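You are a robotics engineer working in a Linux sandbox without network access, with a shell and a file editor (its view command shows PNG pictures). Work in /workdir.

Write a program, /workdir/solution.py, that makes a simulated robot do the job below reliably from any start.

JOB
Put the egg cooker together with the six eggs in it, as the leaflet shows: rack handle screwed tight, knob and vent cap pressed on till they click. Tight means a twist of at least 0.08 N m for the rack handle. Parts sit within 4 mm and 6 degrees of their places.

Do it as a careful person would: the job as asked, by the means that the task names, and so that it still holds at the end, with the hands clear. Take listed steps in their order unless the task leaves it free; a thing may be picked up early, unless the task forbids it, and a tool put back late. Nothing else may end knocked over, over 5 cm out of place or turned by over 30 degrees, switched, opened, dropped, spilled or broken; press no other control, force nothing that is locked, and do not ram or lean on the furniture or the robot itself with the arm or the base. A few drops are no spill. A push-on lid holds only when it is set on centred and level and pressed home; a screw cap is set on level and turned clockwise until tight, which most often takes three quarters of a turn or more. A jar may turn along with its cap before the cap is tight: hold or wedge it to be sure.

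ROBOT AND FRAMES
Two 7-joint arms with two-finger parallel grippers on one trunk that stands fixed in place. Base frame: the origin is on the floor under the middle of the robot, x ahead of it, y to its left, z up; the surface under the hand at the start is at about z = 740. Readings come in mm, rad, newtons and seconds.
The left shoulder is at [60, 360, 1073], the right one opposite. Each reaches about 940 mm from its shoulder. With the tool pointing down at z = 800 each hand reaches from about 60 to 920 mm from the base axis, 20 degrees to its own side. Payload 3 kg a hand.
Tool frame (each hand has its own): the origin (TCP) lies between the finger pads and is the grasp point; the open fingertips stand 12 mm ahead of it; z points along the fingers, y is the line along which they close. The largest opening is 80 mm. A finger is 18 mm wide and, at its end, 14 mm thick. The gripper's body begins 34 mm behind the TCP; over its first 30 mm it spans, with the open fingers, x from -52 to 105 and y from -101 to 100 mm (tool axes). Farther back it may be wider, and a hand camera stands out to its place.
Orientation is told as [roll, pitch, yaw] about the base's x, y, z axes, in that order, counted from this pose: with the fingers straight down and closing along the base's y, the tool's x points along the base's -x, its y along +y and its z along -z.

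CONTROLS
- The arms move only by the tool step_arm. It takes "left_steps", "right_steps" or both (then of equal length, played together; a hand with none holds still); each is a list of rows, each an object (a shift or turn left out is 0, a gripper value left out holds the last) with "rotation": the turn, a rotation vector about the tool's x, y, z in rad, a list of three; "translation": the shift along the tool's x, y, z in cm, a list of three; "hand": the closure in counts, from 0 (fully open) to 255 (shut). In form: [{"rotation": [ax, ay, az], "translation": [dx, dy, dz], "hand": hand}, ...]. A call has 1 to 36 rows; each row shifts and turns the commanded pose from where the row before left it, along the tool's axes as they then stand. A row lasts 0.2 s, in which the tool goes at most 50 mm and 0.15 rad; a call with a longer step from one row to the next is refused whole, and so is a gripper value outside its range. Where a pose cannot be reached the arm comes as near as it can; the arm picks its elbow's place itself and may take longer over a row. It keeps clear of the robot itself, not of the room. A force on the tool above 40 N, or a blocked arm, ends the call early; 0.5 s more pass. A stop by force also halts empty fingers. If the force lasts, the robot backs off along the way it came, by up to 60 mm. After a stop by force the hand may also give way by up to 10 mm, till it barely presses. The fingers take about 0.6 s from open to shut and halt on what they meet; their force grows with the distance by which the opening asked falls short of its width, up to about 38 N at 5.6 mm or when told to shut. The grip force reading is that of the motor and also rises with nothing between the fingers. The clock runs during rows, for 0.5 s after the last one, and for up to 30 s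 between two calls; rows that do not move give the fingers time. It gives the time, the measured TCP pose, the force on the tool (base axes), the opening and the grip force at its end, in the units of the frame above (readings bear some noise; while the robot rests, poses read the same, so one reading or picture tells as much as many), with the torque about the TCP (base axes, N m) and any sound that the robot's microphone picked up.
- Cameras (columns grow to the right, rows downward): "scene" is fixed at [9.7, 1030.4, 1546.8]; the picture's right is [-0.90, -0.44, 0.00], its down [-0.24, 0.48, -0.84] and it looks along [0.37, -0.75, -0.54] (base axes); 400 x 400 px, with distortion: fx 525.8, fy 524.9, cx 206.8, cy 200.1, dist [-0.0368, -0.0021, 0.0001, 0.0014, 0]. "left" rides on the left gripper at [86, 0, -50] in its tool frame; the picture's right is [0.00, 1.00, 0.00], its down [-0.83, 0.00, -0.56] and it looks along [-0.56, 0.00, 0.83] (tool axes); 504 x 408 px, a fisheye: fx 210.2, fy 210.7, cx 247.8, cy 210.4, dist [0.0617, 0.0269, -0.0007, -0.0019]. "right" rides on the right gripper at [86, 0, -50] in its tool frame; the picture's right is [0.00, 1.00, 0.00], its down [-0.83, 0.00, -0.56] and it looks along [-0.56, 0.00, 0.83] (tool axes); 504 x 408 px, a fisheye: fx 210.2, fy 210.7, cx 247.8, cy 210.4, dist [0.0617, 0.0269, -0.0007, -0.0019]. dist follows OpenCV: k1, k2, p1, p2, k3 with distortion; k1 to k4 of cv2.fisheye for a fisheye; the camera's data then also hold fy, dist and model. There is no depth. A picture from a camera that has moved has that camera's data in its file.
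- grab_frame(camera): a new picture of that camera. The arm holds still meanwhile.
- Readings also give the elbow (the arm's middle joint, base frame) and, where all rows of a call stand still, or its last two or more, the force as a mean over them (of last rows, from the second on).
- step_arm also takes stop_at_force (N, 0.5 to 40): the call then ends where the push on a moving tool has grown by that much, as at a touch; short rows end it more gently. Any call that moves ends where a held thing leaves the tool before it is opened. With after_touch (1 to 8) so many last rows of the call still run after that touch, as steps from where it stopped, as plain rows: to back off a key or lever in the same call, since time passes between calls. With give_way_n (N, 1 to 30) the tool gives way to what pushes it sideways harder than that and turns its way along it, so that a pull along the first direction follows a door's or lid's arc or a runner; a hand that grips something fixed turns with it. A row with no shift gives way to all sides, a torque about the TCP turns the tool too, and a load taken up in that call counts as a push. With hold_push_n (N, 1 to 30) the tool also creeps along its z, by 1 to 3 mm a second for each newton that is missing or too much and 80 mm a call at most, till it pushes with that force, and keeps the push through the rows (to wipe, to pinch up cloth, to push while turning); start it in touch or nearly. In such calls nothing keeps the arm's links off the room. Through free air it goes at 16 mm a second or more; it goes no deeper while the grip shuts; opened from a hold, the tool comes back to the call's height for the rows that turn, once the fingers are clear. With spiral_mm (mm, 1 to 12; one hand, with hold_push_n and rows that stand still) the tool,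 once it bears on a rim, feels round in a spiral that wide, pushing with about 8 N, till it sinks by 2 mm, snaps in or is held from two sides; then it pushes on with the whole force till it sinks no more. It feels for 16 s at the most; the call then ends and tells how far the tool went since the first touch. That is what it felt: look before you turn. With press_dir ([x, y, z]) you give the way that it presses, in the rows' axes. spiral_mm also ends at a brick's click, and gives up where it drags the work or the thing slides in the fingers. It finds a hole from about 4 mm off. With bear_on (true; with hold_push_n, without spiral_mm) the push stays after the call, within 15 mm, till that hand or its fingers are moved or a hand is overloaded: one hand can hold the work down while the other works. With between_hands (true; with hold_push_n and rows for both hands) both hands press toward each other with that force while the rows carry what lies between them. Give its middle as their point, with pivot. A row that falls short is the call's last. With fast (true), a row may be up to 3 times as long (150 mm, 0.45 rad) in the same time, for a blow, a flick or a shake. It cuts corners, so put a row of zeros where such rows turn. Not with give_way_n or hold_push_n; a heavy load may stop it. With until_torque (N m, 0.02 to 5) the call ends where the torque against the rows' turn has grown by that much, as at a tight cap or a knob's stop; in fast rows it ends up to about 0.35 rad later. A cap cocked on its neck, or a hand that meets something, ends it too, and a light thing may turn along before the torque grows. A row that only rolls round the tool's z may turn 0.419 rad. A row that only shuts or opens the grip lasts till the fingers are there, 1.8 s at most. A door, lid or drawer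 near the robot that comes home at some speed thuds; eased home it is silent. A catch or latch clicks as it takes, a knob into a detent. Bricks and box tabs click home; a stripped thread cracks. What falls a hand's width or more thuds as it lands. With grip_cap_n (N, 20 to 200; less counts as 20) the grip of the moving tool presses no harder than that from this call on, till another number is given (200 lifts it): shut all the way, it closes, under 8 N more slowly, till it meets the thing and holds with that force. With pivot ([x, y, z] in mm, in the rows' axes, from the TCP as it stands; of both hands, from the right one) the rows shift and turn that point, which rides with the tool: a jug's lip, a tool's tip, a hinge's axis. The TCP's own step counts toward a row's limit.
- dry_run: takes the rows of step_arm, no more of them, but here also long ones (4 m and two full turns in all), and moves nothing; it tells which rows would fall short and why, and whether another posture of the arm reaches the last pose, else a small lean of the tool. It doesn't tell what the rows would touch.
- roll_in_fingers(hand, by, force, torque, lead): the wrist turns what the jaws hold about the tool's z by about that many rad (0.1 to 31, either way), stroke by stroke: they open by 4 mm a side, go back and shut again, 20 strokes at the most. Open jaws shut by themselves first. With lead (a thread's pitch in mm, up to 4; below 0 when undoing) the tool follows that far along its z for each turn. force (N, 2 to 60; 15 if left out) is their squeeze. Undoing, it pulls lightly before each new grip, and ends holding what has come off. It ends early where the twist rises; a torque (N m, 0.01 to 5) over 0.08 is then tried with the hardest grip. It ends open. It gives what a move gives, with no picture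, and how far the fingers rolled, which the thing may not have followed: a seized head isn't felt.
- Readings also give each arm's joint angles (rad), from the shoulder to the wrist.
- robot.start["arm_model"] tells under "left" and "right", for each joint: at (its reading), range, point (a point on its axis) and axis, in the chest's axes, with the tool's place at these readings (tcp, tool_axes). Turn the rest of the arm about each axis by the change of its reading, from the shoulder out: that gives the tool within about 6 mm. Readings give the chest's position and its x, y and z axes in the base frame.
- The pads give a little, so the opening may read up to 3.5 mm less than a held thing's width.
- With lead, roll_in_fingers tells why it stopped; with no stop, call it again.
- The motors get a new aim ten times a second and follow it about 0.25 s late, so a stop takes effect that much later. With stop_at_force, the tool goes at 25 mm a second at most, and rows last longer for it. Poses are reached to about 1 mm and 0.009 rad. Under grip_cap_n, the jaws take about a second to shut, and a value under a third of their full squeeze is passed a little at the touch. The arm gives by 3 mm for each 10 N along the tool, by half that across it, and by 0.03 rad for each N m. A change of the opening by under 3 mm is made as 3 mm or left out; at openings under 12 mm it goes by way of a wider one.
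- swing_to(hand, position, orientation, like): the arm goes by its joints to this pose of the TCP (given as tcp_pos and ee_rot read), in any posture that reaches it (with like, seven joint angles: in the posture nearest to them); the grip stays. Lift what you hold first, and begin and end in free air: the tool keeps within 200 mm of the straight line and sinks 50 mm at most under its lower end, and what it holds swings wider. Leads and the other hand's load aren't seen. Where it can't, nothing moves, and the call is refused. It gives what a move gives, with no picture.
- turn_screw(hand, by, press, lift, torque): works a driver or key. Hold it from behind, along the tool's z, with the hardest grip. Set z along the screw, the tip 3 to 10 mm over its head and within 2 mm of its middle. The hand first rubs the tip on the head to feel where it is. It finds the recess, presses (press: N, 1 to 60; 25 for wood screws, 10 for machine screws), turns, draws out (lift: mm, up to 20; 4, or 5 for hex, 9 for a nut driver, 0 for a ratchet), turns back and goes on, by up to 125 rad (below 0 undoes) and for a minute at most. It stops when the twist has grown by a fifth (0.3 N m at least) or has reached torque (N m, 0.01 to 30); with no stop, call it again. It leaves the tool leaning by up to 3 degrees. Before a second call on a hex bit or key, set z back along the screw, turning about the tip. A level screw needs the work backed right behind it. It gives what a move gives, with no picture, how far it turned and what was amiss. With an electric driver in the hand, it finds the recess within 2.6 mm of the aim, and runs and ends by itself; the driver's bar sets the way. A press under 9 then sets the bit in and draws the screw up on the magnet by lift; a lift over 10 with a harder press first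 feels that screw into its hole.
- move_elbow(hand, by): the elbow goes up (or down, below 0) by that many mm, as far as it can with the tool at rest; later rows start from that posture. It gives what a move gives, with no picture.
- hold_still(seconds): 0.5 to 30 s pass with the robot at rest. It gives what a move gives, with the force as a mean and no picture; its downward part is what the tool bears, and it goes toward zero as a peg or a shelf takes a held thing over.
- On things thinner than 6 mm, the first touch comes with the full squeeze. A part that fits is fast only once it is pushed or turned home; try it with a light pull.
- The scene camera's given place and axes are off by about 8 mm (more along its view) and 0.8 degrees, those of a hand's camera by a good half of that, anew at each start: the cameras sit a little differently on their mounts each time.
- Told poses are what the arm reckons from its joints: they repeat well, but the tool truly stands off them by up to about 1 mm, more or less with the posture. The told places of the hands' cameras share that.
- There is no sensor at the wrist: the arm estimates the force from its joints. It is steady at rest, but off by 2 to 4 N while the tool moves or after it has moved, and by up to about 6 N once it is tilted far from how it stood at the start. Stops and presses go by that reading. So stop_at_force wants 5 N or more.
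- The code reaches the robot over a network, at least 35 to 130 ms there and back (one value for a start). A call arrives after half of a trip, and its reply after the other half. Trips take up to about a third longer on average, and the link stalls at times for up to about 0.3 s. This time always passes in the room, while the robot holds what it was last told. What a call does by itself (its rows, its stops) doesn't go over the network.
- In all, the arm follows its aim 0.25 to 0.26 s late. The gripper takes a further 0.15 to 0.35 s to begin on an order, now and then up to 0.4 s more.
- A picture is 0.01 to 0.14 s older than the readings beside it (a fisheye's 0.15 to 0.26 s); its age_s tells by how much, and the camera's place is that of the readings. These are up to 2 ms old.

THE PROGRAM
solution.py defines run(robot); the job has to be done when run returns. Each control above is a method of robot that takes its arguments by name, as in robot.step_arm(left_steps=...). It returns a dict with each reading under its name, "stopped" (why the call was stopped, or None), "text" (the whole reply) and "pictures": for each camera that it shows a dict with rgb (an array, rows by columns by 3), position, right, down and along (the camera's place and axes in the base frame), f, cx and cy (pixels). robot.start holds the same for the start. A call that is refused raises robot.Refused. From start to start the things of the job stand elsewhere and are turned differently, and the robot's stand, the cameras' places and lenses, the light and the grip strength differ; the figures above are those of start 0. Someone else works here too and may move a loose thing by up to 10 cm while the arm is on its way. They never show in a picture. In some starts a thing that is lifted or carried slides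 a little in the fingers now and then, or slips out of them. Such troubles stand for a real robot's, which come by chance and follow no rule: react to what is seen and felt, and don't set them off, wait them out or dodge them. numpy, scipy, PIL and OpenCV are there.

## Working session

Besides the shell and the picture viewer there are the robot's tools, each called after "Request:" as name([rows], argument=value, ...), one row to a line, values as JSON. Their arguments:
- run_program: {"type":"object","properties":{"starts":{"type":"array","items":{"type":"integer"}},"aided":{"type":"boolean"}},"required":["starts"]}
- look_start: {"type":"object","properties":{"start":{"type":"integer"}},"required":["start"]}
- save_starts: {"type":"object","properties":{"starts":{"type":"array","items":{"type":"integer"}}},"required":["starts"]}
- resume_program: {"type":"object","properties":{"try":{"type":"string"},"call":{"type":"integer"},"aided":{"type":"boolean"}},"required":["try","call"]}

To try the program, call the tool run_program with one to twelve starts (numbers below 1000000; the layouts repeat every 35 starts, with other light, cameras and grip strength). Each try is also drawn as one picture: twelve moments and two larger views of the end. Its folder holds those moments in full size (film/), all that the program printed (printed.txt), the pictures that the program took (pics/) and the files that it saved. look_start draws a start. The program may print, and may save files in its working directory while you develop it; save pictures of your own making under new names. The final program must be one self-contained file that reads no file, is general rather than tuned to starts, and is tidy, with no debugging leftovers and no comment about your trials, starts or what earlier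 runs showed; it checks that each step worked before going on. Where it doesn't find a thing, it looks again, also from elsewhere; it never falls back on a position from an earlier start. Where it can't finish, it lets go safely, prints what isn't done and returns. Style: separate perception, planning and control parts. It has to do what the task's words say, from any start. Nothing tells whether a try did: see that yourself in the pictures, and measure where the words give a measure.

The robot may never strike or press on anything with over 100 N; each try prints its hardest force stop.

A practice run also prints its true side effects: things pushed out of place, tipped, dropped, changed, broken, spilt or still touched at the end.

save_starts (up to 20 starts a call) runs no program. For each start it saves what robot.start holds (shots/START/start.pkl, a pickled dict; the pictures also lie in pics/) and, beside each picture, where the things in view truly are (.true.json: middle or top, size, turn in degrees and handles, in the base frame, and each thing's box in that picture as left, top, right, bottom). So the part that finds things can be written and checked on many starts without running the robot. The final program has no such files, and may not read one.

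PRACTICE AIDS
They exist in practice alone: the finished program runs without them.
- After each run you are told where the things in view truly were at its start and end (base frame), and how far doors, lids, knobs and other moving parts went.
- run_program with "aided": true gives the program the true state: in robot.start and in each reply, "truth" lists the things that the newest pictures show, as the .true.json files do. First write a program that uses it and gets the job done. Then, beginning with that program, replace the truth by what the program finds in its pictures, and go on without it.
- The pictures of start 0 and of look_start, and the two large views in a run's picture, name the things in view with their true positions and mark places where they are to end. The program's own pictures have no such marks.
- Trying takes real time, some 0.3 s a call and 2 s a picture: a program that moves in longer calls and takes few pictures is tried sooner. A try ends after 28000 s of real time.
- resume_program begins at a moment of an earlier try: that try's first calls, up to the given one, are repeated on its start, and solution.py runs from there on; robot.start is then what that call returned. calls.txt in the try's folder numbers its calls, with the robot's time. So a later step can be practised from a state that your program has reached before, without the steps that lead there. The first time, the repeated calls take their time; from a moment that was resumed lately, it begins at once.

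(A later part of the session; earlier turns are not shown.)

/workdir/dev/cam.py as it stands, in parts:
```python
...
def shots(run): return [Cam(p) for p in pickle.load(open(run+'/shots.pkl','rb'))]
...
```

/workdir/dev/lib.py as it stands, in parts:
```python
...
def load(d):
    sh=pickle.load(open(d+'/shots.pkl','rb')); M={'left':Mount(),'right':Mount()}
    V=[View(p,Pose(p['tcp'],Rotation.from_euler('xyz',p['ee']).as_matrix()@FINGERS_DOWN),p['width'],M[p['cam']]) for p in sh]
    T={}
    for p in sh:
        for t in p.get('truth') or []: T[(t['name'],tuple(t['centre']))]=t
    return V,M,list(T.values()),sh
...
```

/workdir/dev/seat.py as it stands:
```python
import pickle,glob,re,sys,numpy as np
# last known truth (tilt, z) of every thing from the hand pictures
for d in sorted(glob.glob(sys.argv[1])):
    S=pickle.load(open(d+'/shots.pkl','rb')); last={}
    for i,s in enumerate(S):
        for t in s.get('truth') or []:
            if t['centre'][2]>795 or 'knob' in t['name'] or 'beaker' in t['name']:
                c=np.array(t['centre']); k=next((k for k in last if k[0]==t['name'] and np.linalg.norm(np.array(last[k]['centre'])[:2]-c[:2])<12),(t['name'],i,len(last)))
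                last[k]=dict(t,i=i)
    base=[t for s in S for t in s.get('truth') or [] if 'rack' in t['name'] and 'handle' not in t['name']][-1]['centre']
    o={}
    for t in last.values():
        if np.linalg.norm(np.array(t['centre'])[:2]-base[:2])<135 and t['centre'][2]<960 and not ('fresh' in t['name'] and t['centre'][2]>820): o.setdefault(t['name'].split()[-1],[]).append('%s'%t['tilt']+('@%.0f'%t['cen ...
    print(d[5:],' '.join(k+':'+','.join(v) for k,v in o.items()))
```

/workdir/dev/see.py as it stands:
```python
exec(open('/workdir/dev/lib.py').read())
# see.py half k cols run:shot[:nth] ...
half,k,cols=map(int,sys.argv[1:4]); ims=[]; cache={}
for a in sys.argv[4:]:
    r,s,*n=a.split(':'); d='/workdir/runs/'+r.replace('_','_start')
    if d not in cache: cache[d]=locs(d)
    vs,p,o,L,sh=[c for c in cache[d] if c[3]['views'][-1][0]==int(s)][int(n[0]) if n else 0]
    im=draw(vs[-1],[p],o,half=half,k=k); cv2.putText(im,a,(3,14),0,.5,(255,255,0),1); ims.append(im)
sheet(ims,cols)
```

Request:
run_program(starts=[15,16,17,18,20,21,22,23,3,4,7,8], aided=true)

```text
start 15: the program ran to its end; ended at 675 s after 322 calls; force stops 0; side effects: none; picture: runs/014_start15/film.png
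truly, at the start (base frame, mm): egg cooker base middle [547.0, -109.0, 768.0], turned -90.0 degrees; egg rack middle [556.0, 151.0, 765.0], turned -97.0 degrees; fresh egg middle [475.0, -351.0, 772.0], turned -85.0 degrees; fresh egg middle [547.0, -345.0, 772.0], turned -85.0 degrees; fresh egg middle [480.0, -413.0, 772.0], turned -85.0 degrees; fresh egg middle [552.0, -407.0, 772.0], turned -85.0 degrees; fresh egg middle [401.0, -468.0, 768.0], turned 66.0 degrees; fresh egg middle [557.0, -469.0, 772.0], turned -85.0 degrees; upper tier middle [774.0, 144.0, 799.0], turned 85.0 degrees; poaching cup middle [723.0, -26.0, 756.0], turned -92.0 degrees; poaching cup middle [738.0, -103.0, 756.0], turned -87.0 degrees; poaching cup middle [704.0, -210.0, 756.0], turned -89.0 degrees; poaching cup middle [821.0, -199.0, 756.0], turned -86.0 degrees; cooker lid middle [762.0, -383.0, 778.0], turned -79.0 degrees; water beaker middle [534.0, -251.0, 773.0], turned -19.0 degrees; rack handle middle [438.0, -251.0, 752.0], turned 151.0 degrees
truly, at the end (base frame, mm): egg cooker base middle [548.0, -113.0, 768.0], turned -89.0 degrees; egg rack middle [580.0, -114.0, 805.0], turned -88.0 degrees; fresh egg middle [543.0, -55.0, 813.0], turned -45.0 degrees; fresh egg middle [617.0, -173.0, 813.0], turned -13.0 degrees; fresh egg middle [613.0, -53.0, 813.0], turned -144.0 degrees; fresh egg middle [547.0, -175.0, 813.0], turned -124.0 degrees; fresh egg middle [545.0, -115.0, 813.0], turned -139.0 degrees; upper tier middle [582.0, -114.0, 847.0], turned 91.0 degrees; poaching cup middle [613.0, -63.0, 878.0], turned -77.0 degrees; poaching cup middle [549.0, -164.0, 878.0], turned -73.0 degrees; poaching cup middle [614.0, -163.0, 878.0], turned 82.0 degrees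; poaching cup middle [548.0, -64.0, 878.0], turned -100.0 degrees; cooker lid middle [583.0, -114.0, 914.0], turned -89.0 degrees; water beaker middle [466.0, -154.0, 787.0], turned -59.0 degrees; steam vent cap middle [583.0, -114.0, 954.0], turned -99.0 degrees; timer knob middle [469.0, -76.0, 779.0], turned -36.0 degrees

start 16: the program ran to its end; ended at 1297 s after 404 calls; force stops 6, the hardest at 52 N; side effects: ec rack on the floor; ec grip on the floor; picture: runs/014_start16/film.png
truly, at the start (base frame, mm): egg cooker base middle [447.0, -110.0, 768.0], turned -90.0 degrees; egg rack middle [381.0, 139.0, 765.0], turned -87.0 degrees; fresh egg middle [376.0, -334.0, 772.0], turned -99.0 degrees; fresh egg middle [447.0, -346.0, 772.0], turned -99.0 degrees; fresh egg middle [366.0, -396.0, 772.0], turned -99.0 degrees; fresh egg middle [437.0, -407.0, 772.0], turned -99.0 degrees; fresh egg middle [356.0, -457.0, 772.0], turned -99.0 degrees; fresh egg middle [428.0, -468.0, 772.0], turned -99.0 degrees; upper tier middle [585.0, 146.0, 799.0], turned -88.0 degrees; poaching cup middle [701.0, -192.0, 756.0], turned -163.0 degrees; poaching cup middle [655.0, -100.0, 756.0], turned -122.0 degrees; poaching cup middle [712.0, -301.0, 756.0], turned -171.0 degrees; poaching cup middle [725.0, 85.0, 756.0], turned 98.0 degrees; cooker lid middle [579.0, -360.0, 778.0], turned -91.0 degrees; water beaker middle [317.0, -264.0, 773.0], turned -156.0 degrees; rack handle middle [434.0, -248.0, 752.0], turned 175.0 degrees
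truly, at the end (base frame, mm): egg cooker base middle [447.0, -110.0, 768.0], turned -89.0 degrees; egg rack middle [221.0, 315.0, 48.0], turned -163.0 degrees; fresh egg middle [376.0, -334.0, 772.0], turned -99.0 degrees; fresh egg middle [447.0, -346.0, 772.0], turned -99.0 degrees; fresh egg middle [366.0, -396.0, 772.0], turned -99.0 degrees; fresh egg middle [437.0, -407.0, 772.0], turned -99.0 degrees; fresh egg middle [356.0, -457.0, 772.0], turned -99.0 degrees; fresh egg middle [428.0, -468.0, 772.0], turned -99.0 degrees; upper tier middle [567.0, 181.0, 799.0], turned 2.0 degrees; poaching cup middle [701.0, -192.0, 756.0], turned -163.0 degrees; poaching cup middle [655.0, -100.0, 756.0], turned -122.0 degrees; poaching cup middle [712.0, -301.0, 756.0], turned -171.0 degrees; poaching cup middle [725.0, 85.0, 756.0], turned 98.0 degrees; cooker lid middle [579.0, -360.0, 778.0], turned -91.0 degrees; water beaker middle [366.0, -152.0, 787.0], turned -116.0 degrees; rack handle middle [231.0, 284.0, 23.0], turned 134.0 degrees
Stopped: there is no way to bring the rack handle to its seat. Not done: rack handle, egg, upper tier, poaching cup, lid, vent cap.

start 17: the program ran to its end; ended at 707 s after 327 calls; force stops 0; side effects: none; picture: runs/014_start17/film.png
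truly, at the start (base frame, mm): egg cooker base middle [494.0, 51.0, 768.0], turned -90.0 degrees; egg rack middle [457.0, 290.0, 765.0], turned -87.0 degrees; fresh egg middle [434.0, -188.0, 772.0], turned -92.0 degrees; fresh egg middle [506.0, -191.0, 772.0], turned -92.0 degrees; fresh egg middle [432.0, -250.0, 772.0], turned -92.0 degrees; fresh egg middle [499.0, -112.0, 768.0], turned -11.0 degrees; fresh egg middle [348.0, -297.0, 768.0], turned 152.0 degrees; fresh egg middle [501.0, -315.0, 772.0], turned -92.0 degrees; upper tier middle [625.0, 280.0, 799.0], turned -89.0 degrees; poaching cup middle [759.0, 313.0, 756.0], turned -100.0 degrees; poaching cup middle [661.0, -70.0, 756.0], turned 105.0 degrees; poaching cup middle [777.0, -189.0, 756.0], turned -173.0 degrees; poaching cup middle [672.0, 59.0, 756.0], turned 76.0 degrees; cooker lid middle [634.0, -230.0, 778.0], turned -91.0 degrees; water beaker middle [772.0, -82.0, 773.0], turned 20.0 degrees; rack handle middle [404.0, -107.0, 762.0], turned -98.0 degrees
truly, at the end (base frame, mm): egg cooker base middle [491.0, 52.0, 768.0], turned -89.0 degrees; egg rack middle [523.0, 52.0, 805.0], turned -89.0 degrees; fresh egg middle [559.0, -7.0, 813.0], turned -130.0 degrees; fresh egg middle [489.0, -9.0, 813.0], turned -101.0 degrees; fresh egg middle [488.0, 51.0, 813.0], turned -40.0 degrees; fresh egg middle [558.0, 53.0, 813.0], turned -154.0 degrees; fresh egg middle [487.0, 111.0, 813.0], turned -13.0 degrees; upper tier middle [524.0, 51.0, 847.0], turned -89.0 degrees; poaching cup middle [558.0, 2.0, 878.0], turned -146.0 degrees; poaching cup middle [491.0, 102.0, 878.0], turned 137.0 degrees; poaching cup middle [493.0, 1.0, 878.0], turned -173.0 degrees; poaching cup middle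 [556.0, 102.0, 878.0], turned 73.0 degrees; cooker lid middle [525.0, 50.0, 914.0], turned -89.0 degrees; water beaker middle [410.0, 10.0, 787.0], turned 20.0 degrees; steam vent cap middle [525.0, 50.0, 954.0], turned 72.0 degrees; timer knob middle [412.0, 89.0, 779.0], turned -25.0 degrees

start 18: the program ran to its end; ended at 1505 s after 543 calls; force stops 0; side effects: ec egg2 broken; picture: runs/014_start18/film.png
truly, at the start (base frame, mm): egg cooker base middle [553.0, 54.0, 768.0], turned -87.0 degrees; egg rack middle [500.0, 299.0, 765.0], turned -88.0 degrees; fresh egg middle [458.0, -177.0, 772.0], turned -86.0 degrees; fresh egg middle [530.0, -173.0, 772.0], turned -86.0 degrees; fresh egg middle [437.0, -100.0, 768.0], turned 87.0 degrees; fresh egg middle [534.0, -234.0, 772.0], turned -86.0 degrees; fresh egg middle [466.0, -301.0, 772.0], turned -86.0 degrees; fresh egg middle [538.0, -296.0, 772.0], turned -86.0 degrees; upper tier middle [740.0, 304.0, 799.0], turned 15.0 degrees; poaching cup middle [733.0, 130.0, 756.0], turned 103.0 degrees; poaching cup middle [711.0, -17.0, 756.0], turned -90.0 degrees; poaching cup middle [806.0, 14.0, 756.0], turned -74.0 degrees; poaching cup middle [836.0, -72.0, 756.0], turned -6.0 degrees; cooker lid middle [713.0, -242.0, 778.0], turned 105.0 degrees; water beaker middle [590.0, -90.0, 773.0], turned -92.0 degrees; rack handle middle [525.0, -91.0, 752.0], turned 27.0 degrees
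truly, at the end (base frame, mm): egg cooker base middle [551.0, 54.0, 768.0], turned -87.0 degrees; egg rack middle [584.0, 54.0, 805.0], turned -86.0 degrees; fresh egg middle [619.0, 57.0, 813.0], turned -29.0 degrees; fresh egg middle [549.0, 52.0, 813.0], turned -144.0 degrees; fresh egg middle [5646.0, -20251.0, -60000.0], turned 75.0 degrees; fresh egg middle [623.0, -3.0, 812.0], turned -57.0 degrees; fresh egg middle [615.0, 117.0, 813.0], turned 5.0 degrees; fresh egg middle [552.0, -8.0, 813.0], turned -165.0 degrees; upper tier middle [740.0, 304.0, 799.0], turned 15.0 degrees; poaching cup middle [733.0, 130.0, 756.0], turned 103.0 degrees; poaching cup middle [711.0, -17.0, 756.0], turned -90.0 degrees; poaching cup middle [806.0, 14.0, 756.0], turned -74.0 degrees; poaching cup middle [836.0, -72.0, 756.0], turned -6.0 degrees; cooker lid middle [713.0, -242.0, 778.0], turned 105.0 degrees; water beaker middle [470.0, 10.0, 787.0], turned -50.0 degrees; rack handle middle [584.0, 54.0, 843.0], turned 49.0 degrees
Stopped: the fingers missed the egg. Not done: egg, upper tier, poaching cup, lid, vent cap.

start 20: the program ran to its end; ended at 726 s after 337 calls; force stops 0; side effects: none; picture: runs/014_start20/film.png
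truly, at the start (base frame, mm): egg cooker base middle [547.0, -10.0, 768.0], turned -90.0 degrees; egg rack middle [498.0, 311.0, 765.0], turned 72.0 degrees; fresh egg middle [483.0, -216.0, 772.0], turned -90.0 degrees; fresh egg middle [555.0, -216.0, 772.0], turned -90.0 degrees; fresh egg middle [483.0, -278.0, 772.0], turned -90.0 degrees; fresh egg middle [555.0, -278.0, 772.0], turned -90.0 degrees; fresh egg middle [483.0, -340.0, 772.0], turned -90.0 degrees; fresh egg middle [555.0, -340.0, 772.0], turned -90.0 degrees; upper tier middle [755.0, 243.0, 799.0], turned -108.0 degrees; poaching cup middle [715.0, 66.0, 756.0], turned -166.0 degrees; poaching cup middle [726.0, -15.0, 756.0], turned -96.0 degrees; poaching cup middle [712.0, -94.0, 756.0], turned -97.0 degrees; poaching cup middle [810.0, -63.0, 756.0], turned -103.0 degrees; cooker lid middle [702.0, -280.0, 778.0], turned -83.0 degrees; water beaker middle [533.0, 160.0, 773.0], turned 8.0 degrees; rack handle middle [452.0, -155.0, 762.0], turned -89.0 degrees
truly, at the end (base frame, mm): egg cooker base middle [547.0, -9.0, 768.0], turned -90.0 degrees; egg rack middle [580.0, -9.0, 805.0], turned 91.0 degrees; fresh egg middle [543.0, 50.0, 812.0], turned -30.0 degrees; fresh egg middle [614.0, 51.0, 813.0], turned -39.0 degrees; fresh egg middle [545.0, -10.0, 813.0], turned 20.0 degrees; fresh egg middle [546.0, -70.0, 813.0], turned -19.0 degrees; fresh egg middle [615.0, -9.0, 813.0], turned -98.0 degrees; fresh egg middle [616.0, -69.0, 813.0], turned -21.0 degrees; upper tier middle [581.0, -10.0, 847.0], turned -90.0 degrees; poaching cup middle [548.0, 40.0, 878.0], turned -172.0 degrees; poaching cup middle [549.0, -60.0, 878.0], turned -82.0 degrees; poaching cup middle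 [614.0, 40.0, 878.0], turned 169.0 degrees; poaching cup middle [616.0, -60.0, 878.0], turned 67.0 degrees; cooker lid middle [580.0, -10.0, 914.0], turned -90.0 degrees; water beaker middle [465.0, -50.0, 787.0], turned 10.0 degrees; steam vent cap middle [580.0, -10.0, 954.0], turned 107.0 degrees

start 21: the program ran to its end; ended at 776 s after 356 calls; force stops 0; side effects: none; picture: runs/014_start21/film.png
truly, at the start (base frame, mm): egg cooker base middle [403.0, 39.0, 768.0], turned -91.0 degrees; egg rack middle [351.0, 293.0, 765.0], turned 178.0 degrees; fresh egg middle [288.0, -117.0, 768.0], turned 24.0 degrees; fresh egg middle [409.0, -187.0, 772.0], turned -93.0 degrees; fresh egg middle [334.0, -245.0, 772.0], turned -93.0 degrees; fresh egg middle [406.0, -249.0, 772.0], turned -93.0 degrees; fresh egg middle [253.0, -280.0, 768.0], turned -53.0 degrees; fresh egg middle [403.0, -311.0, 772.0], turned -93.0 degrees; upper tier middle [542.0, 290.0, 799.0], turned -92.0 degrees; poaching cup middle [564.0, 124.0, 756.0], turned 11.0 degrees; poaching cup middle [682.0, -102.0, 756.0], turned 125.0 degrees; poaching cup middle [567.0, -50.0, 756.0], turned -90.0 degrees; poaching cup middle [685.0, 233.0, 756.0], turned 87.0 degrees; cooker lid middle [541.0, -196.0, 778.0], turned 93.0 degrees; water beaker middle [432.0, -112.0, 773.0], turned -90.0 degrees; rack handle middle [379.0, -110.0, 752.0], turned -137.0 degrees
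truly, at the end (base frame, mm): egg cooker base middle [406.0, 35.0, 768.0], turned -90.0 degrees; egg rack middle [437.0, 36.0, 805.0], turned -89.0 degrees; fresh egg middle [402.0, 35.0, 813.0], turned -87.0 degrees; fresh egg middle [401.0, 95.0, 813.0], turned -136.0 degrees; fresh egg middle [471.0, 96.0, 812.0], turned -89.0 degrees; fresh egg middle [473.0, -24.0, 813.0], turned -143.0 degrees; fresh egg middle [472.0, 36.0, 812.0], turned 0.0 degrees; fresh egg middle [403.0, -25.0, 813.0], turned -113.0 degrees; upper tier middle [440.0, 36.0, 847.0], turned -89.0 degrees; poaching cup middle [409.0, -14.0, 878.0], turned 39.0 degrees; poaching cup middle [730.0, -162.0, 756.0], turned -29.0 degrees; poaching cup middle [471.0, 85.0, 878.0], turned -171.0 degrees; poaching cup middle [474.0, -14.0, 878.0], turned 98.0 degrees; cooker lid middle [611.0, -346.0, 778.0], turned 93.0 degrees; water beaker middle [324.0, -6.0, 787.0], turned -110.0 degrees; steam vent cap middle [418.0, 191.0, 747.0], turned -127.0 degrees
Stopped: there is no way to bring the poaching cup to its seat. Not done: poaching cup, lid, vent cap.

start 22: the program ran to its end; ended at 326 s after 104 calls; force stops 0; side effects: none; picture: runs/014_start22/film.png
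truly, at the start (base frame, mm): egg cooker base middle [611.0, -54.0, 768.0], turned -90.0 degrees; egg rack middle [525.0, 217.0, 765.0], turned -89.0 degrees; fresh egg middle [535.0, -276.0, 772.0], turned -102.0 degrees; fresh egg middle [606.0, -291.0, 772.0], turned -102.0 degrees; fresh egg middle [522.0, -337.0, 772.0], turned -102.0 degrees; fresh egg middle [593.0, -352.0, 772.0], turned -102.0 degrees; fresh egg middle [509.0, -397.0, 772.0], turned -102.0 degrees; fresh egg middle [580.0, -412.0, 772.0], turned -102.0 degrees; upper tier middle [738.0, 214.0, 799.0], turned 89.0 degrees; poaching cup middle [790.0, 42.0, 756.0], turned -94.0 degrees; poaching cup middle [767.0, -60.0, 756.0], turned -90.0 degrees; poaching cup middle [814.0, -146.0, 756.0], turned 100.0 degrees; poaching cup middle [883.0, -275.0, 756.0], turned 104.0 degrees; cooker lid middle [737.0, -322.0, 778.0], turned -88.0 degrees; water beaker middle [844.0, -39.0, 773.0], turned -166.0 degrees; rack handle middle [568.0, -196.0, 752.0], turned 159.0 degrees
truly, at the end (base frame, mm): egg cooker base middle [611.0, -54.0, 768.0], turned -90.0 degrees; egg rack middle [525.0, 217.0, 765.0], turned -89.0 degrees; fresh egg middle [535.0, -276.0, 772.0], turned -102.0 degrees; fresh egg middle [606.0, -291.0, 772.0], turned -102.0 degrees; fresh egg middle [522.0, -337.0, 772.0], turned -102.0 degrees; fresh egg middle [593.0, -352.0, 772.0], turned -102.0 degrees; fresh egg middle [509.0, -397.0, 772.0], turned -102.0 degrees; fresh egg middle [580.0, -412.0, 772.0], turned -102.0 degrees; upper tier middle [738.0, 214.0, 799.0], turned 89.0 degrees; poaching cup middle [790.0, 42.0, 756.0], turned -94.0 degrees; poaching cup middle [490.0, 73.0, 756.0], turned -60.0 degrees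; poaching cup middle [814.0, -146.0, 756.0], turned 100.0 degrees; poaching cup middle [883.0, -275.0, 756.0], turned 104.0 degrees; cooker lid middle [737.0, -322.0, 778.0], turned -88.0 degrees; water beaker middle [844.0, -39.0, 773.0], turned -166.0 degrees; rack handle middle [568.0, -196.0, 752.0], turned 159.0 degrees
Stopped: there is no way to bring the timer knob to its seat. Not done: timer knob, water beaker, rack, rack handle, egg, upper tier, poaching cup, lid, vent cap.

start 23: the program ran to its end; ended at 763 s after 347 calls; force stops 0; side effects: none; picture: runs/014_start23/film.png
truly, at the start (base frame, mm): egg cooker base middle [504.0, 48.0, 768.0], turned -94.0 degrees; egg rack middle [457.0, 290.0, 765.0], turned -87.0 degrees; fresh egg middle [673.0, 64.0, 768.0], turned 156.0 degrees; fresh egg middle [505.0, -184.0, 772.0], turned -95.0 degrees; fresh egg middle [428.0, -240.0, 772.0], turned -95.0 degrees; fresh egg middle [500.0, -246.0, 772.0], turned -95.0 degrees; fresh egg middle [347.0, -296.0, 768.0], turned -118.0 degrees; fresh egg middle [495.0, -308.0, 772.0], turned -95.0 degrees; upper tier middle [620.0, 311.0, 799.0], turned -90.0 degrees; poaching cup middle [677.0, 157.0, 756.0], turned -96.0 degrees; poaching cup middle [766.0, 163.0, 756.0], turned 73.0 degrees; poaching cup middle [683.0, -68.0, 756.0], turned -105.0 degrees; poaching cup middle [781.0, -21.0, 756.0], turned -82.0 degrees; cooker lid middle [634.0, -223.0, 778.0], turned -88.0 degrees; water beaker middle [795.0, -97.0, 773.0], turned 75.0 degrees; rack handle middle [440.0, -103.0, 752.0], turned -167.0 degrees
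truly, at the end (base frame, mm): egg cooker base middle [504.0, 46.0, 768.0], turned -93.0 degrees; egg rack middle [536.0, 44.0, 805.0], turned -92.0 degrees; fresh egg middle [571.0, 43.0, 813.0], turned 154.0 degrees; fresh egg middle [498.0, -14.0, 813.0], turned -67.0 degrees; fresh egg middle [568.0, -19.0, 813.0], turned -52.0 degrees; fresh egg middle [501.0, 46.0, 813.0], turned -120.0 degrees; fresh egg middle [503.0, 105.0, 813.0], turned -35.0 degrees; upper tier middle [537.0, 43.0, 847.0], turned -93.0 degrees; poaching cup middle [567.0, -9.0, 878.0], turned -92.0 degrees; poaching cup middle [571.0, 92.0, 878.0], turned 61.0 degrees; poaching cup middle [501.0, -5.0, 878.0], turned 6.0 degrees; poaching cup middle [507.0, 95.0, 878.0], turned 28.0 degrees; cooker lid middle [537.0, 44.0, 914.0], turned -93.0 degrees; water beaker middle [420.0, 11.0, 787.0], turned 71.0 degrees; steam vent cap middle [537.0, 44.0, 954.0], turned 178.0 degrees; timer knob middle [428.0, 89.0, 779.0], turned 139.0 degrees

start 3: the program ran to its end; ended at 804 s after 384 calls; force stops 0; side effects: none; picture: runs/014_start3/film.png
truly, at the start (base frame, mm): egg cooker base middle [555.0, -4.0, 768.0], turned -89.0 degrees; egg rack middle [504.0, 262.0, 765.0], turned -81.0 degrees; fresh egg middle [449.0, -229.0, 772.0], turned -90.0 degrees; fresh egg middle [521.0, -229.0, 772.0], turned -90.0 degrees; fresh egg middle [449.0, -291.0, 772.0], turned -90.0 degrees; fresh egg middle [521.0, -291.0, 772.0], turned -90.0 degrees; fresh egg middle [449.0, -353.0, 772.0], turned -90.0 degrees; fresh egg middle [521.0, -353.0, 772.0], turned -90.0 degrees; upper tier middle [696.0, 241.0, 799.0], turned -99.0 degrees; poaching cup middle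 [729.0, 81.0, 756.0], turned 9.0 degrees; poaching cup middle [716.0, -5.0, 756.0], turned -91.0 degrees; poaching cup middle [808.0, -33.0, 756.0], turned 108.0 degrees; poaching cup middle [817.0, -122.0, 756.0], turned 89.0 degrees; cooker lid middle [687.0, -272.0, 778.0], turned -88.0 degrees; water beaker middle [571.0, -155.0, 773.0], turned 28.0 degrees; rack handle middle [502.0, -148.0, 752.0], turned -16.0 degrees
truly, at the end (base frame, mm): egg cooker base middle [555.0, -4.0, 768.0], turned -89.0 degrees; egg rack middle [587.0, -5.0, 805.0], turned -90.0 degrees; fresh egg middle [621.0, 55.0, 813.0], turned -5.0 degrees; fresh egg middle [552.0, -66.0, 813.0], turned -38.0 degrees; fresh egg middle [622.0, -65.0, 813.0], turned -50.0 degrees; fresh egg middle [551.0, 54.0, 812.0], turned -30.0 degrees; fresh egg middle [551.0, -6.0, 813.0], turned -121.0 degrees; fresh egg middle [621.0, -5.0, 813.0], turned -74.0 degrees; upper tier middle [588.0, -5.0, 847.0], turned -90.0 degrees; poaching cup middle [555.0, 45.0, 878.0], turned 28.0 degrees; poaching cup middle [620.0, -55.0, 878.0], turned 59.0 degrees; poaching cup middle [619.0, 45.0, 878.0], turned 96.0 degrees; poaching cup middle [556.0, -56.0, 878.0], turned 78.0 degrees; cooker lid middle [588.0, -5.0, 914.0], turned -90.0 degrees; water beaker middle [473.0, -46.0, 787.0], turned 69.0 degrees; steam vent cap middle [588.0, -5.0, 954.0], turned 73.0 degrees

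start 4: the program ran to its end; ended at 429 s after 183 calls; force stops 0; side effects: none; picture: runs/014_start4/film.png
truly, at the start (base frame, mm): egg cooker base middle [481.0, -42.0, 768.0], turned -87.0 degrees; egg rack middle [449.0, 189.0, 765.0], turned -82.0 degrees; fresh egg middle [403.0, -291.0, 772.0], turned -95.0 degrees; fresh egg middle [475.0, -298.0, 772.0], turned -95.0 degrees; fresh egg middle [397.0, -353.0, 772.0], turned -95.0 degrees; fresh egg middle [469.0, -360.0, 772.0], turned -95.0 degrees; fresh egg middle [391.0, -415.0, 772.0], turned -95.0 degrees; fresh egg middle [463.0, -422.0, 772.0], turned -95.0 degrees; upper tier middle [700.0, 205.0, 799.0], turned 81.0 degrees; poaching cup middle [649.0, 24.0, 756.0], turned -103.0 degrees; poaching cup middle [659.0, -56.0, 756.0], turned -87.0 degrees; poaching cup middle [663.0, -135.0, 756.0], turned -91.0 degrees; poaching cup middle [746.0, -144.0, 756.0], turned -32.0 degrees; cooker lid middle [668.0, -345.0, 778.0], turned -83.0 degrees; water beaker middle [763.0, 57.0, 773.0], turned 2.0 degrees; rack handle middle [441.0, -207.0, 752.0], turned -19.0 degrees
truly, at the end (base frame, mm): egg cooker base middle [481.0, -42.0, 768.0], turned -87.0 degrees; egg rack middle [514.0, -40.0, 805.0], turned -87.0 degrees; fresh egg middle [403.0, -291.0, 772.0], turned -95.0 degrees; fresh egg middle [474.0, -294.0, 772.0], turned -96.0 degrees; fresh egg middle [548.0, -38.0, 813.0], turned -122.0 degrees; fresh egg middle [469.0, -360.0, 772.0], turned -95.0 degrees; fresh egg middle [478.0, -42.0, 813.0], turned 68.0 degrees; fresh egg middle [463.0, -422.0, 772.0], turned -95.0 degrees; upper tier middle [700.0, 205.0, 799.0], turned 81.0 degrees; poaching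 cup middle [649.0, 24.0, 756.0], turned -103.0 degrees; poaching cup middle [659.0, -56.0, 756.0], turned -87.0 degrees; poaching cup middle [663.0, -135.0, 756.0], turned -91.0 degrees; poaching cup middle [746.0, -144.0, 756.0], turned -32.0 degrees; cooker lid middle [668.0, -345.0, 778.0], turned -83.0 degrees; water beaker middle [401.0, -86.0, 787.0], turned 24.0 degrees; rack handle middle [514.0, -40.0, 843.0], turned 19.0 degrees
solution.py:1905: RuntimeWarning: invalid value encountered in arccos
  log('plan', move.part.shape.name, 'seat' if move.seat else 'SHIFT', move.arm.side, round(move.merit, 1), [(s.clearance, s.hand.p.round(), round(np.degrees(np.arccos(-s.hand.axis[2]))), round(np.degrees(move.arm.kinematics.split(s.hand)[1]))) for s in (move.pick, move.place)])  #DEV
cs.split(s.hand)[1]))) for s in (move.pick, move.place)])  #DEV
                                                                                                                                              ~~~~~^^^^^^^^^^^^^^^^^^^^^^^^^^^^^^^^^^^^^^^^
ValueError: cannot convert float NaN to integer

start 7: the program ran to its end; ended at 557 s after 257 calls; force stops 0; side effects: none; picture: runs/014_start7/film.png
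truly, at the start (base frame, mm): egg cooker base middle [548.0, 40.0, 768.0], turned -90.0 degrees; egg rack middle [500.0, 272.0, 765.0], turned 89.0 degrees; fresh egg middle [508.0, -185.0, 772.0], turned -98.0 degrees; fresh egg middle [579.0, -196.0, 772.0], turned -98.0 degrees; fresh egg middle [499.0, -247.0, 772.0], turned -98.0 degrees; fresh egg middle [571.0, -257.0, 772.0], turned -98.0 degrees; fresh egg middle [490.0, -308.0, 772.0], turned -98.0 degrees; fresh egg middle [562.0, -318.0, 772.0], turned -98.0 degrees; upper tier middle [722.0, 301.0, 799.0], turned -91.0 degrees; poaching cup middle [821.0, -45.0, 756.0], turned -40.0 degrees; poaching cup middle [796.0, 111.0, 756.0], turned 1.0 degrees; poaching cup middle [716.0, 60.0, 756.0], turned -10.0 degrees; poaching cup middle [723.0, -19.0, 756.0], turned -176.0 degrees; cooker lid middle [743.0, -276.0, 778.0], turned 6.0 degrees; water beaker middle [640.0, -115.0, 773.0], turned -74.0 degrees; rack handle middle [430.0, -108.0, 752.0], turned -76.0 degrees
truly, at the end (base frame, mm): egg cooker base middle [545.0, 41.0, 768.0], turned -90.0 degrees; egg rack middle [578.0, 42.0, 805.0], turned 91.0 degrees; fresh egg middle [613.0, -16.0, 813.0], turned -43.0 degrees; fresh egg middle [613.0, 43.0, 813.0], turned -132.0 degrees; fresh egg middle [611.0, 104.0, 813.0], turned -16.0 degrees; fresh egg middle [542.0, 41.0, 813.0], turned 17.0 degrees; fresh egg middle [544.0, -19.0, 813.0], turned -78.0 degrees; fresh egg middle [542.0, 101.0, 813.0], turned -139.0 degrees; upper tier middle [579.0, 40.0, 847.0], turned -90.0 degrees; poaching cup middle [821.0, -45.0, 756.0], turned -40.0 degrees; poaching cup middle [717.0, -450.0, 756.0], turned -119.0 degrees; poaching cup middle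 [716.0, 60.0, 756.0], turned -10.0 degrees; poaching cup middle [723.0, -19.0, 756.0], turned -176.0 degrees; cooker lid middle [743.0, -276.0, 778.0], turned 6.0 degrees; water beaker middle [464.0, 0.0, 787.0], turned -55.0 degrees; rack handle middle [578.0, 42.0, 843.0], turned -67.0 degrees
solution.py:1905: RuntimeWarning: invalid value encountered in arccos
  log('plan', move.part.shape.name, 'seat' if move.seat else 'SHIFT', move.arm.side, round(move.merit, 1), [(s.clearance, s.hand.p.round(), round(np.degrees(np.arccos(-s.hand.axis[2]))), round(np.degrees(move.arm.kinematics.split(s.hand)[1]))) for s in (move.pick, move.place)])  #DEV
cs.split(s.hand)[1]))) for s in (move.pick, move.place)])  #DEV
                                                                                                                                              ~~~~~^^^^^^^^^^^^^^^^^^^^^^^^^^^^^^^^^^^^^^^^
ValueError: cannot convert float NaN to integer

start 8: the program ran to its end; ended at 763 s after 343 calls; force stops 0; side effects: none; picture: runs/014_start8/film.png
truly, at the start (base frame, mm): egg cooker base middle [584.0, 44.0, 768.0], turned -91.0 degrees; egg rack middle [567.0, 287.0, 765.0], turned -95.0 degrees; fresh egg middle [533.0, -183.0, 772.0], turned -94.0 degrees; fresh egg middle [581.0, -104.0, 768.0], turned -87.0 degrees; fresh egg middle [530.0, -245.0, 772.0], turned -94.0 degrees; fresh egg middle [601.0, -249.0, 772.0], turned -94.0 degrees; fresh egg middle [526.0, -306.0, 772.0], turned -94.0 degrees; fresh egg middle [597.0, -311.0, 772.0], turned -94.0 degrees; upper tier middle [739.0, 295.0, 799.0], turned -86.0 degrees; poaching cup middle [756.0, 128.0, 756.0], turned -92.0 degrees; poaching cup middle [767.0, 40.0, 756.0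], turned -90.0 degrees; poaching cup middle [806.0, -42.0, 756.0], turned 112.0 degrees; poaching cup middle [854.0, 63.0, 756.0], turned 126.0 degrees; cooker lid middle [776.0, -234.0, 778.0], turned -92.0 degrees; water beaker middle [638.0, -103.0, 773.0], turned -96.0 degrees; rack handle middle [482.0, -111.0, 762.0], turned -103.0 degrees
truly, at the end (base frame, mm): egg cooker base middle [584.0, 45.0, 768.0], turned -92.0 degrees; egg rack middle [616.0, 43.0, 805.0], turned -92.0 degrees; fresh egg middle [583.0, 104.0, 813.0], turned -58.0 degrees; fresh egg middle [581.0, 44.0, 813.0], turned -158.0 degrees; fresh egg middle [579.0, -16.0, 812.0], turned -3.0 degrees; fresh egg middle [649.0, -17.0, 813.0], turned -34.0 degrees; fresh egg middle [651.0, 42.0, 813.0], turned -124.0 degrees; upper tier middle [618.0, 43.0, 847.0], turned -92.0 degrees; poaching cup middle [652.0, 92.0, 878.0], turned -77.0 degrees; poaching cup middle [585.0, -5.0, 878.0], turned -97.0 degrees; poaching cup middle [587.0, 94.0, 878.0], turned -148.0 degrees; poaching cup middle [649.0, -8.0, 878.0], turned -63.0 degrees; cooker lid middle [619.0, 44.0, 914.0], turned -92.0 degrees; water beaker middle [502.0, 7.0, 787.0], turned -78.0 degrees; steam vent cap middle [619.0, 44.0, 954.0], turned 164.0 degrees; timer knob middle [507.0, 85.0, 779.0], turned 60.0 degrees
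```

```bash
cd /workdir; for d in runs/014_*; do echo == $d $(grep -E "TROUBLE|SHIFT|replanned|swin" $d/log.txt | sed -E 's/> plan (.*) SHIFT.*/SHIFT \1/; s/> TROUBLE the/T/; s/#[0-9]+ swin.*/swing/; s/> +//' | cut -c1-70| tr '\n' ';'); done; python3 dev/seat.py 'runs/014_*' | cut -c1-110
```

```text
== runs/014_start15
== runs/014_start16 SHIFT upper tier;SHIFT rack handle;replanned 18.0;T rack isn't where it was;TROUBLE stopped in row 19 (left hand): the force on the tool passed it;TROUBLE stopped in row 2 (left hand): the force on the tool passed its;TROUBLE stopped in row 2 (left hand): the force on the tool passed its;T rack handle slipped out of the fingers;SHIFT vent cap;TROUBLE stopped in row 14 (left hand): the force on the tool passed it;SHIFT vent cap;swing;T rack handle isn't where it was;Tre is no way to bring the rack handle to its seat;Tre is no way to bring the rack handle to its seat;swing;Tre is no way to bring the rack handle to its seat;Tre is no way to bring the rack handle to its seat;swing;Tre is no way to bring the rack handle to its seat;swing;Tre is no way to bring the rack handle to its seat;
== runs/014_start17 replanned 12.0;
== runs/014_start18 SHIFT egg;T rack handle has shifted;Tre is no way to bring the rack handle to its seat;SHIFT egg;SHIFT egg;TROUBLE stopped in row 5 (left hand): the held thing left the tool; th;T egg slipped out of the fingers;Tre is no way to bring the egg to its seat;Tre is no way to bring the egg to its seat;Tre is no way to bring the egg to its seat;Tre is no way to bring the egg to its seat;swing;Tre is no way to bring the egg to its seat;Tre is no way to bring the egg to its seat;swing;Tre is no way to bring the egg to its seat;Tre is no way to bring the egg to its seat;T fingers missed the egg;swing;
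== runs/014_start20 replanned None;T timer knob can't be set down as it lies in the fingers;
== runs/014_start21 SHIFT lid;T left arm fell short;TROUBLE stopped in row 5 (right hand): the held thing left the tool; t;T poaching cup slipped out of the fingers;Tre is no way to bring the poaching cup to its seat;Tre is no way to bring the poaching cup to its seat;Tre is no way to bring the poaching cup to its seat;Tre is no way to bring the poaching cup to its seat;Tre is no way to bring the poaching cup to its seat;Tre is no way to bring the poaching cup to its seat;Tre is no way to bring the poaching cup to its seat;Tre is no way to bring the poaching cup to its seat;Tre is no way to bring the poaching cup to its seat;Tre is no way to bring the poaching cup to its seat;
== runs/014_start22 SHIFT poaching cup;Tre is no way to bring the timer knob to its seat;Tre is no way to bring the timer knob to its seat;Tre is no way to bring the timer knob to its seat;Tre is no way to bring the timer knob to its seat;Tre is no way to bring the timer knob to its seat;Tre is no way to bring the timer knob to its seat;Tre is no way to bring the timer knob to its seat;Tre is no way to bring the timer knob to its seat;Tre is no way to bring the timer knob to its seat;Tre is no way to bring the timer knob to its seat;Tre is no way to bring the timer knob to its seat;Tre is no way to bring the timer knob to its seat;Tre is no way to bring the timer knob to its seat;
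== runs/014_start23 TROUBLE stopped in row 4 (left hand): the held thing left the tool; th;T egg slipped out of the fingers;
== runs/014_start3 SHIFT rack handle;T rack handle didn't stay where it was set down;TROUBLE stopped in row 5 (right hand): the held thing left the tool; t;T poaching cup slipped out of the fingers;TROUBLE stopped in row 9 (right hand): the held thing left the tool; t;T poaching cup slipped out of the fingers;T vent cap doesn't lie in the fingers as it should;
== runs/014_start4 SHIFT rack handle;T rack handle didn't stay where it was set down;replanned None;T egg can't be set down as it lies in the fingers;T egg didn't stay where it was set down; log('plan', move.part.shape.name, 'seat' if move.seat else 'SHIFT';
== runs/014_start7 SHIFT poaching cup;replanned None;T egg can't be set down as it lies in the fingers;T egg didn't stay where it was set down; log('plan', move.part.shape.name, 'seat' if move.seat else 'SHIFT';
== runs/014_start8 SHIFT poaching cup;
014_start15 beaker:0 rack:0 handle:0@843 egg:2,0,1,0,0,1 tier:0 cup:0,0,0,0 lid:0
014_start16 
014_start17 beaker:0 rack:0 handle:0@843 egg:0,1,1,1,1,1 tier:0 cup:0,0,0,0 lid:0
014_start18 beaker:0 rack:0 handle:0@843 egg:0,1,2,0,1
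014_start20 beaker:0 rack:0 handle:0@843 egg:1,2,2,4,3,3 tier:0 cup:0,0,0,0 lid:0
014_start21 beaker:0 rack:0 handle:0@843 egg:0,1,1,1,0,1 tier:0 cup:0,0,0
014_start22 
014_start23 beaker:0 rack:0 handle:0@843 egg:1,0,16,1,11,1 tier:0 cup:0,0,0,0 lid:0
014_start3 beaker:0 rack:0 handle:0@843 egg:2,5,1,2,1,1 tier:0 cup:0,0,0,0 lid:0
014_start4 beaker:0 rack:0 handle:0@843 egg:1,1
014_start7 beaker:0 rack:0 handle:0@843 egg:6,3,15,0,15,1 tier:0
014_start8 beaker:0 rack:0 handle:0@843 egg:1,2,1,3,3,7 tier:0 cup:0,0,0,0 lid:0
```

```bash
cd /workdir; grep -n -m1 -A42 "plan rack handle seat" runs/014_start16/log.txt | sed -E "s/'press_dir': \[[^]]*\]//" | cut -c1-190
```

```text
149:> plan rack handle seat left 18.6 [(18.0, array([356.,  87., 761.]), 29, -5), (18.0, array([ 479., -106.,  861.]), 50, -69)]
150-#104 step l 18  t209.0 [356.8, 86.7, 796.0] [-4.7, 28.4, -7.0] F [0.1, -0.1, 1.9] w 38.1 g 0.0  
151-#105 shot 27 left 
152->   locate rack handle 0.47 [ 0.6  0.2 -0.1] [ 0.   0.  -1.3]
153-#106 step l 2  t210.1 [356.4, 86.4, 792.8] [-3.9, 28.4, -7.4] F [0.0, -1.6, 2.3] w 38.1 g 0.0  
154-#107 step l 8 {'stop_at_force': 8} t212.2 [356.4, 86.9, 760.7] [-4.2, 28.1, -7.6] F [0.5, -2.2, 3.5] w 38.1 g 0.1  
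155-#108 step l 1 {'grip_cap_n': 200} t213.3 [356.3, 86.8, 760.8] [-4.5, 28.3, -7.8] F [0.3, -0.7, 2.8] w 26.9 g 23.9  
156-#109 step l 4  t214.7 [356.3, 86.6, 775.8] [-4.5, 28.3, -7.8] F [-0.4, -0.2, -0.4] w 26.9 g 23.0  
157-#110 step l 19  t219.1 [480.1, -106.3, 897.6] [-0.2, -50.1, -69.1] F [1.7, -1.9, 2.4] w 26.3 g 23.0  
158-#111 shot 28 left 
159->   locate rack handle 0.6 [ 1.1 -2.  -0.7] [ 4.5  1.4 -0.2]
160->   locate rack 0.53 [-1.  -1.1  0. ] [ 0.   0.  -0.1]
161-#112 step l 3  t220.4 [476.1, -103.8, 877.7] [-0.2, -54.7, -69.3] F [2.1, -2.7, 1.1] w 26.3 g 22.8  
162-#113 step l 2  t221.3 [476.4, -103.7, 877.7] [-0.3, -54.7, -69.2] F [2.4, -3.0, 1.0] w 26.3 g 23.2  
163-#114 step l 16 {'stop_at_force': 5} t222.8 [477.3, -102.8, 873.6] [-0.3, -54.7, -69.2] F [2.6, -1.4, 2.0] w 26.3 g 23.1 stopped in row 5 (left hand): touch 
164-#115 step l 13 {'stop_at_force': 5} t224.0 [477.0, -102.9, 873.5] [-0.3, -54.7, -69.2] F [2.0, -1.6, 2.0] w 26.3 g 23.2 stopped in row 3 (left hand): touch 
165->   touch 12.4
166-#116 step l 6 {'hold_push_n': 8, , 'spiral_mm': 3} t227.7 [475.9, -102.5, 867.6] [0.1, -54.6, -69.6] F [2.0, -1.9, 4.0] w 26.3 g 22.9 stopped in row 6 (left hand): it sank and bears agai
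167->   pressed False [-0.7  1.   6.5]
168-#117 step l 5  t229.3 [479.5, -105.9, 897.4] [0.0, -50.0, -69.4] F [1.8, -1.2, 0.1] w 26.3 g 23.1  
169-#118 shot 29 left 
170->   locate rack handle 0.58 [ 0.6 -1.1 -0.1] [ 1.3 -1.2 -0.9]
171->   locate rack 0.52 [ 0.8 -0.6  0.1] [ 0. -0.  0.]
172->   replanned 18.0
173-#119 step l 16  t233.4 [490.5, -108.8, 897.3] [-3.3, -55.5, -155.9] F [-0.5, -0.5, 1.7] w 26.3 g 23.1  
174-#120 shot 30 left 
175->   locate rack handle 0.54 [-1.   0.5 -0.6] [ 3.  -4.   0.6]
176->   locate rack 0.52 [ 0.  -0.2 -0.2] [-0.   0.   0.2]
177-#121 step l 3  t234.7 [492.2, -108.7, 877.6] [-0.6, -60.2, -158.3] F [-0.4, -1.2, 3.5] w 26.3 g 23.0  
178-#122 step l 16 {'stop_at_force': 5} t236.3 [492.5, -108.2, 874.7] [-0.6, -60.2, -158.3] F [0.5, -1.2, 4.1] w 26.3 g 23.2 stopped in row 5 (left hand): touch 
179-#123 step l 14 {'stop_at_force': 5} t237.4 [492.7, -108.2, 874.6] [-0.6, -60.2, -158.3] F [0.9, -1.3, 4.3] w 26.3 g 23.4 stopped in row 3 (left hand): touch 
180->   touch 14.1
181-#124 step l 6 {'hold_push_n': 8, , 'spiral_mm': 4} t251.8 [484.3, -105.1, 867.4] [-1.3, -60.6, -158.3] F [6.3, -13.2, 8.1] w 26.3 g 22.1  [('the left tool went since the first touch', [-
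182->   pressed False [-8.4  3.2  6.9]
183-#125 step l 20  t256.4 [478.6, -103.6, 893.5] [-0.1, -49.3, -69.6] F [1.8, -3.4, 0.4] w 26.3 g 22.9  
184-#126 step l 2  t257.3 [478.5, -106.0, 897.6] [0.2, -49.8, -69.8] F [2.6, -1.3, -0.8] w 26.3 g 22.6  
185-#127 shot 31 left 
186->   locate rack handle 0.6 [-0.2  0.2 -0.1] [-0.8  0.6  0.5]
187->   locate rack 0.05 [-1.1 -3.   0.2] [ 0.   0.  -0.1]
188-> TROUBLE the rack isn't where it was
189-#128 step l 19  t261.8 [357.2, 85.3, 818.9] [-3.8, 18.6, -7.2] F [1.0, -1.6, 3.6] w 26.9 g 22.6 stopped in row 19 (left hand): the force on the tool passed its limit at 40 N (the reading
190-> TROUBLE stopped in row 19 (left hand): the force on the tool passed its limit at 40 N (the readings are from after the stop); the commanded pose is now the measured one
191-#129 step l 2  t262.7 [358.3, 85.6, 816.8] [-3.6, 18.5, -7.1] F [1.1, -2.7, 1.6] w 26.9 g 23.2 stopped in row 2 (left hand): the force on the tool passed its limit at 40 N (the readings 
```

```bash
cd /workdir; OMP_NUM_THREADS=1 python3 dev/see.py 100 2 3 014_16:27 014_16:28 014_16:29 014_16:30 014_16:31 014_16:26; python3 - <<'EOF'
import pickle
S=pickle.load(open('/workdir/runs/014_start16/shots.pkl','rb'))
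for i in range(24,33): print(i,S[i]['tcp'],[(t['name'][-6:],t['centre'],t['tilt'],t['yaw']) for t in S[i]['truth'] if 'rack' in t['name']])
EOF
for r in 18 21 23 3; do grep -B2 "held thing left" runs/014_start$r/log.txt | grep "^#" | cut -c1-150; done
```

```text
24 [434.5, -249.7, 794.4] [('g rack', [479.0, -111.0, 805.0], 0, -89.0), ('handle', [434.0, -248.0, 752.0], 79, 175.0)]
25 [338.1, 89.6, 782.8] [('g rack', [479.0, -111.0, 805.0], 0, -89.0), ('handle', [338.0, 90.0, 778.0], 80, 175.0)]
26 [339.1, 90.3, 801.8] [('g rack', [479.0, -111.0, 805.0], 0, -89.0), ('handle', [337.0, 86.0, 752.0], 78, -128.0)]
27 [356.8, 86.7, 796.0] [('g rack', [479.0, -111.0, 805.0], 0, -89.0), ('handle', [337.0, 86.0, 752.0], 78, -128.0)]
28 [480.1, -106.3, 897.6] [('g rack', [479.0, -111.0, 805.0], 0, -89.0), ('handle', [482.0, -111.0, 877.0], 3, 95.0)]
29 [479.5, -105.9, 897.4] [('g rack', [479.0, -112.0, 805.0], 0, -89.0), ('handle', [481.0, -111.0, 876.0], 3, 95.0)]
30 [490.5, -108.8, 897.3] [('g rack', [479.0, -112.0, 805.0], 0, -89.0), ('handle', [483.0, -111.0, 875.0], 10, 7.0)]
31 [478.5, -106.0, 897.6] [('g rack', [483.0, -109.0, 835.0], 2, -2.0), ('handle', [481.0, -110.0, 875.0], 2, 96.0)]
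32 [355.5, 86.1, 951.2] [('g rack', [350.0, 91.0, 765.0], 0, 69.0), ('handle', [350.0, 91.0, 806.0], 0, 139.0)]
#188 step l 1 {'grip_cap_n': 20} t455.4 [517.5, 377.5, 771.6] [0.3, -19.9, 5.7] F [-0.1, 0.5, 0.5] w 41.0 g 19.3  
#189 step l 4  t456.7 [517.7, 377.5, 786.7] [0.3, -19.9, 5.7] F [1.2, -0.6, -0.9] w 41.0 g 19.2  
#190 step l 23  t458.5 [516.9, 377.8, 884.3] [0.0, -19.8, 5.8] F [-0.9, 1.0, -0.4] w 20.4 g 0.1 stopped in row 5 (left hand): the held thing left the 
#256 step r 1 {'grip_cap_n': 20} t554.0 [682.3, -102.1, 777.4] [0.1, 0.1, 23.3] F [0.1, 2.5, 2.9] w 55.0 g 16.7  
#257 step r 4  t555.4 [682.1, -101.9, 792.6] [0.1, 0.1, 23.3] F [-0.3, 4.4, 0.1] w 55.0 g 16.8  
#258 step r 19  t556.9 [681.8, -102.0, 899.9] [0.1, 0.0, 23.3] F [-1.1, 1.1, -1.0] w 42.2 g 0.0 stopped in row 5 (right hand): the held thing left the
#139 step l 1 {'grip_cap_n': 20} t375.6 [429.5, -240.5, 776.9] [0.1, 0.2, -55.8] F [0.6, -0.3, -1.0] w 41.1 g 16.3  
#140 step l 4  t377.0 [429.7, -240.3, 792.2] [0.1, 0.2, -55.7] F [0.8, -0.4, -2.2] w 41.1 g 16.9  
#141 step l 15  t378.3 [429.0, -240.3, 853.7] [0.0, -0.1, -55.8] F [1.1, 0.6, -0.3] w 33.3 g 0.1 stopped in row 4 (left hand): the held thing left the
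#254 step r 1 {'grip_cap_n': 20} t555.7 [816.9, -120.2, 777.8] [0.0, 0.0, -25.0] F [1.6, 1.2, 0.0] w 55.9 g 18.4  
#255 step r 4  t557.0 [817.3, -120.3, 793.0] [0.0, 0.1, -25.0] F [1.5, -0.7, -0.8] w 55.9 g 18.2  
#256 step r 19  t558.8 [816.6, -120.4, 885.6] [0.1, -0.1, -25.1] F [0.4, -0.5, -0.4] w 32.1 g 0.0 stopped in row 5 (right hand): the held thing left t
#282 step r 1 {'grip_cap_n': 20} t618.1 [806.6, -34.2, 777.8] [-0.2, -10.3, 23.8] F [-0.3, 1.1, 0.8] w 56.0 g 18.3  
#283 step r 4  t619.4 [806.9, -33.8, 792.4] [-0.2, -10.3, 23.8] F [-0.2, 0.8, -1.3] w 56.0 g 17.9  
#284 step r 17  t621.8 [803.5, -31.6, 954.1] [0.0, -9.9, 23.7] F [-0.4, 0.6, 1.1] w 39.0 g 0.0 stopped in row 9 (right hand): the held thing left the 
```

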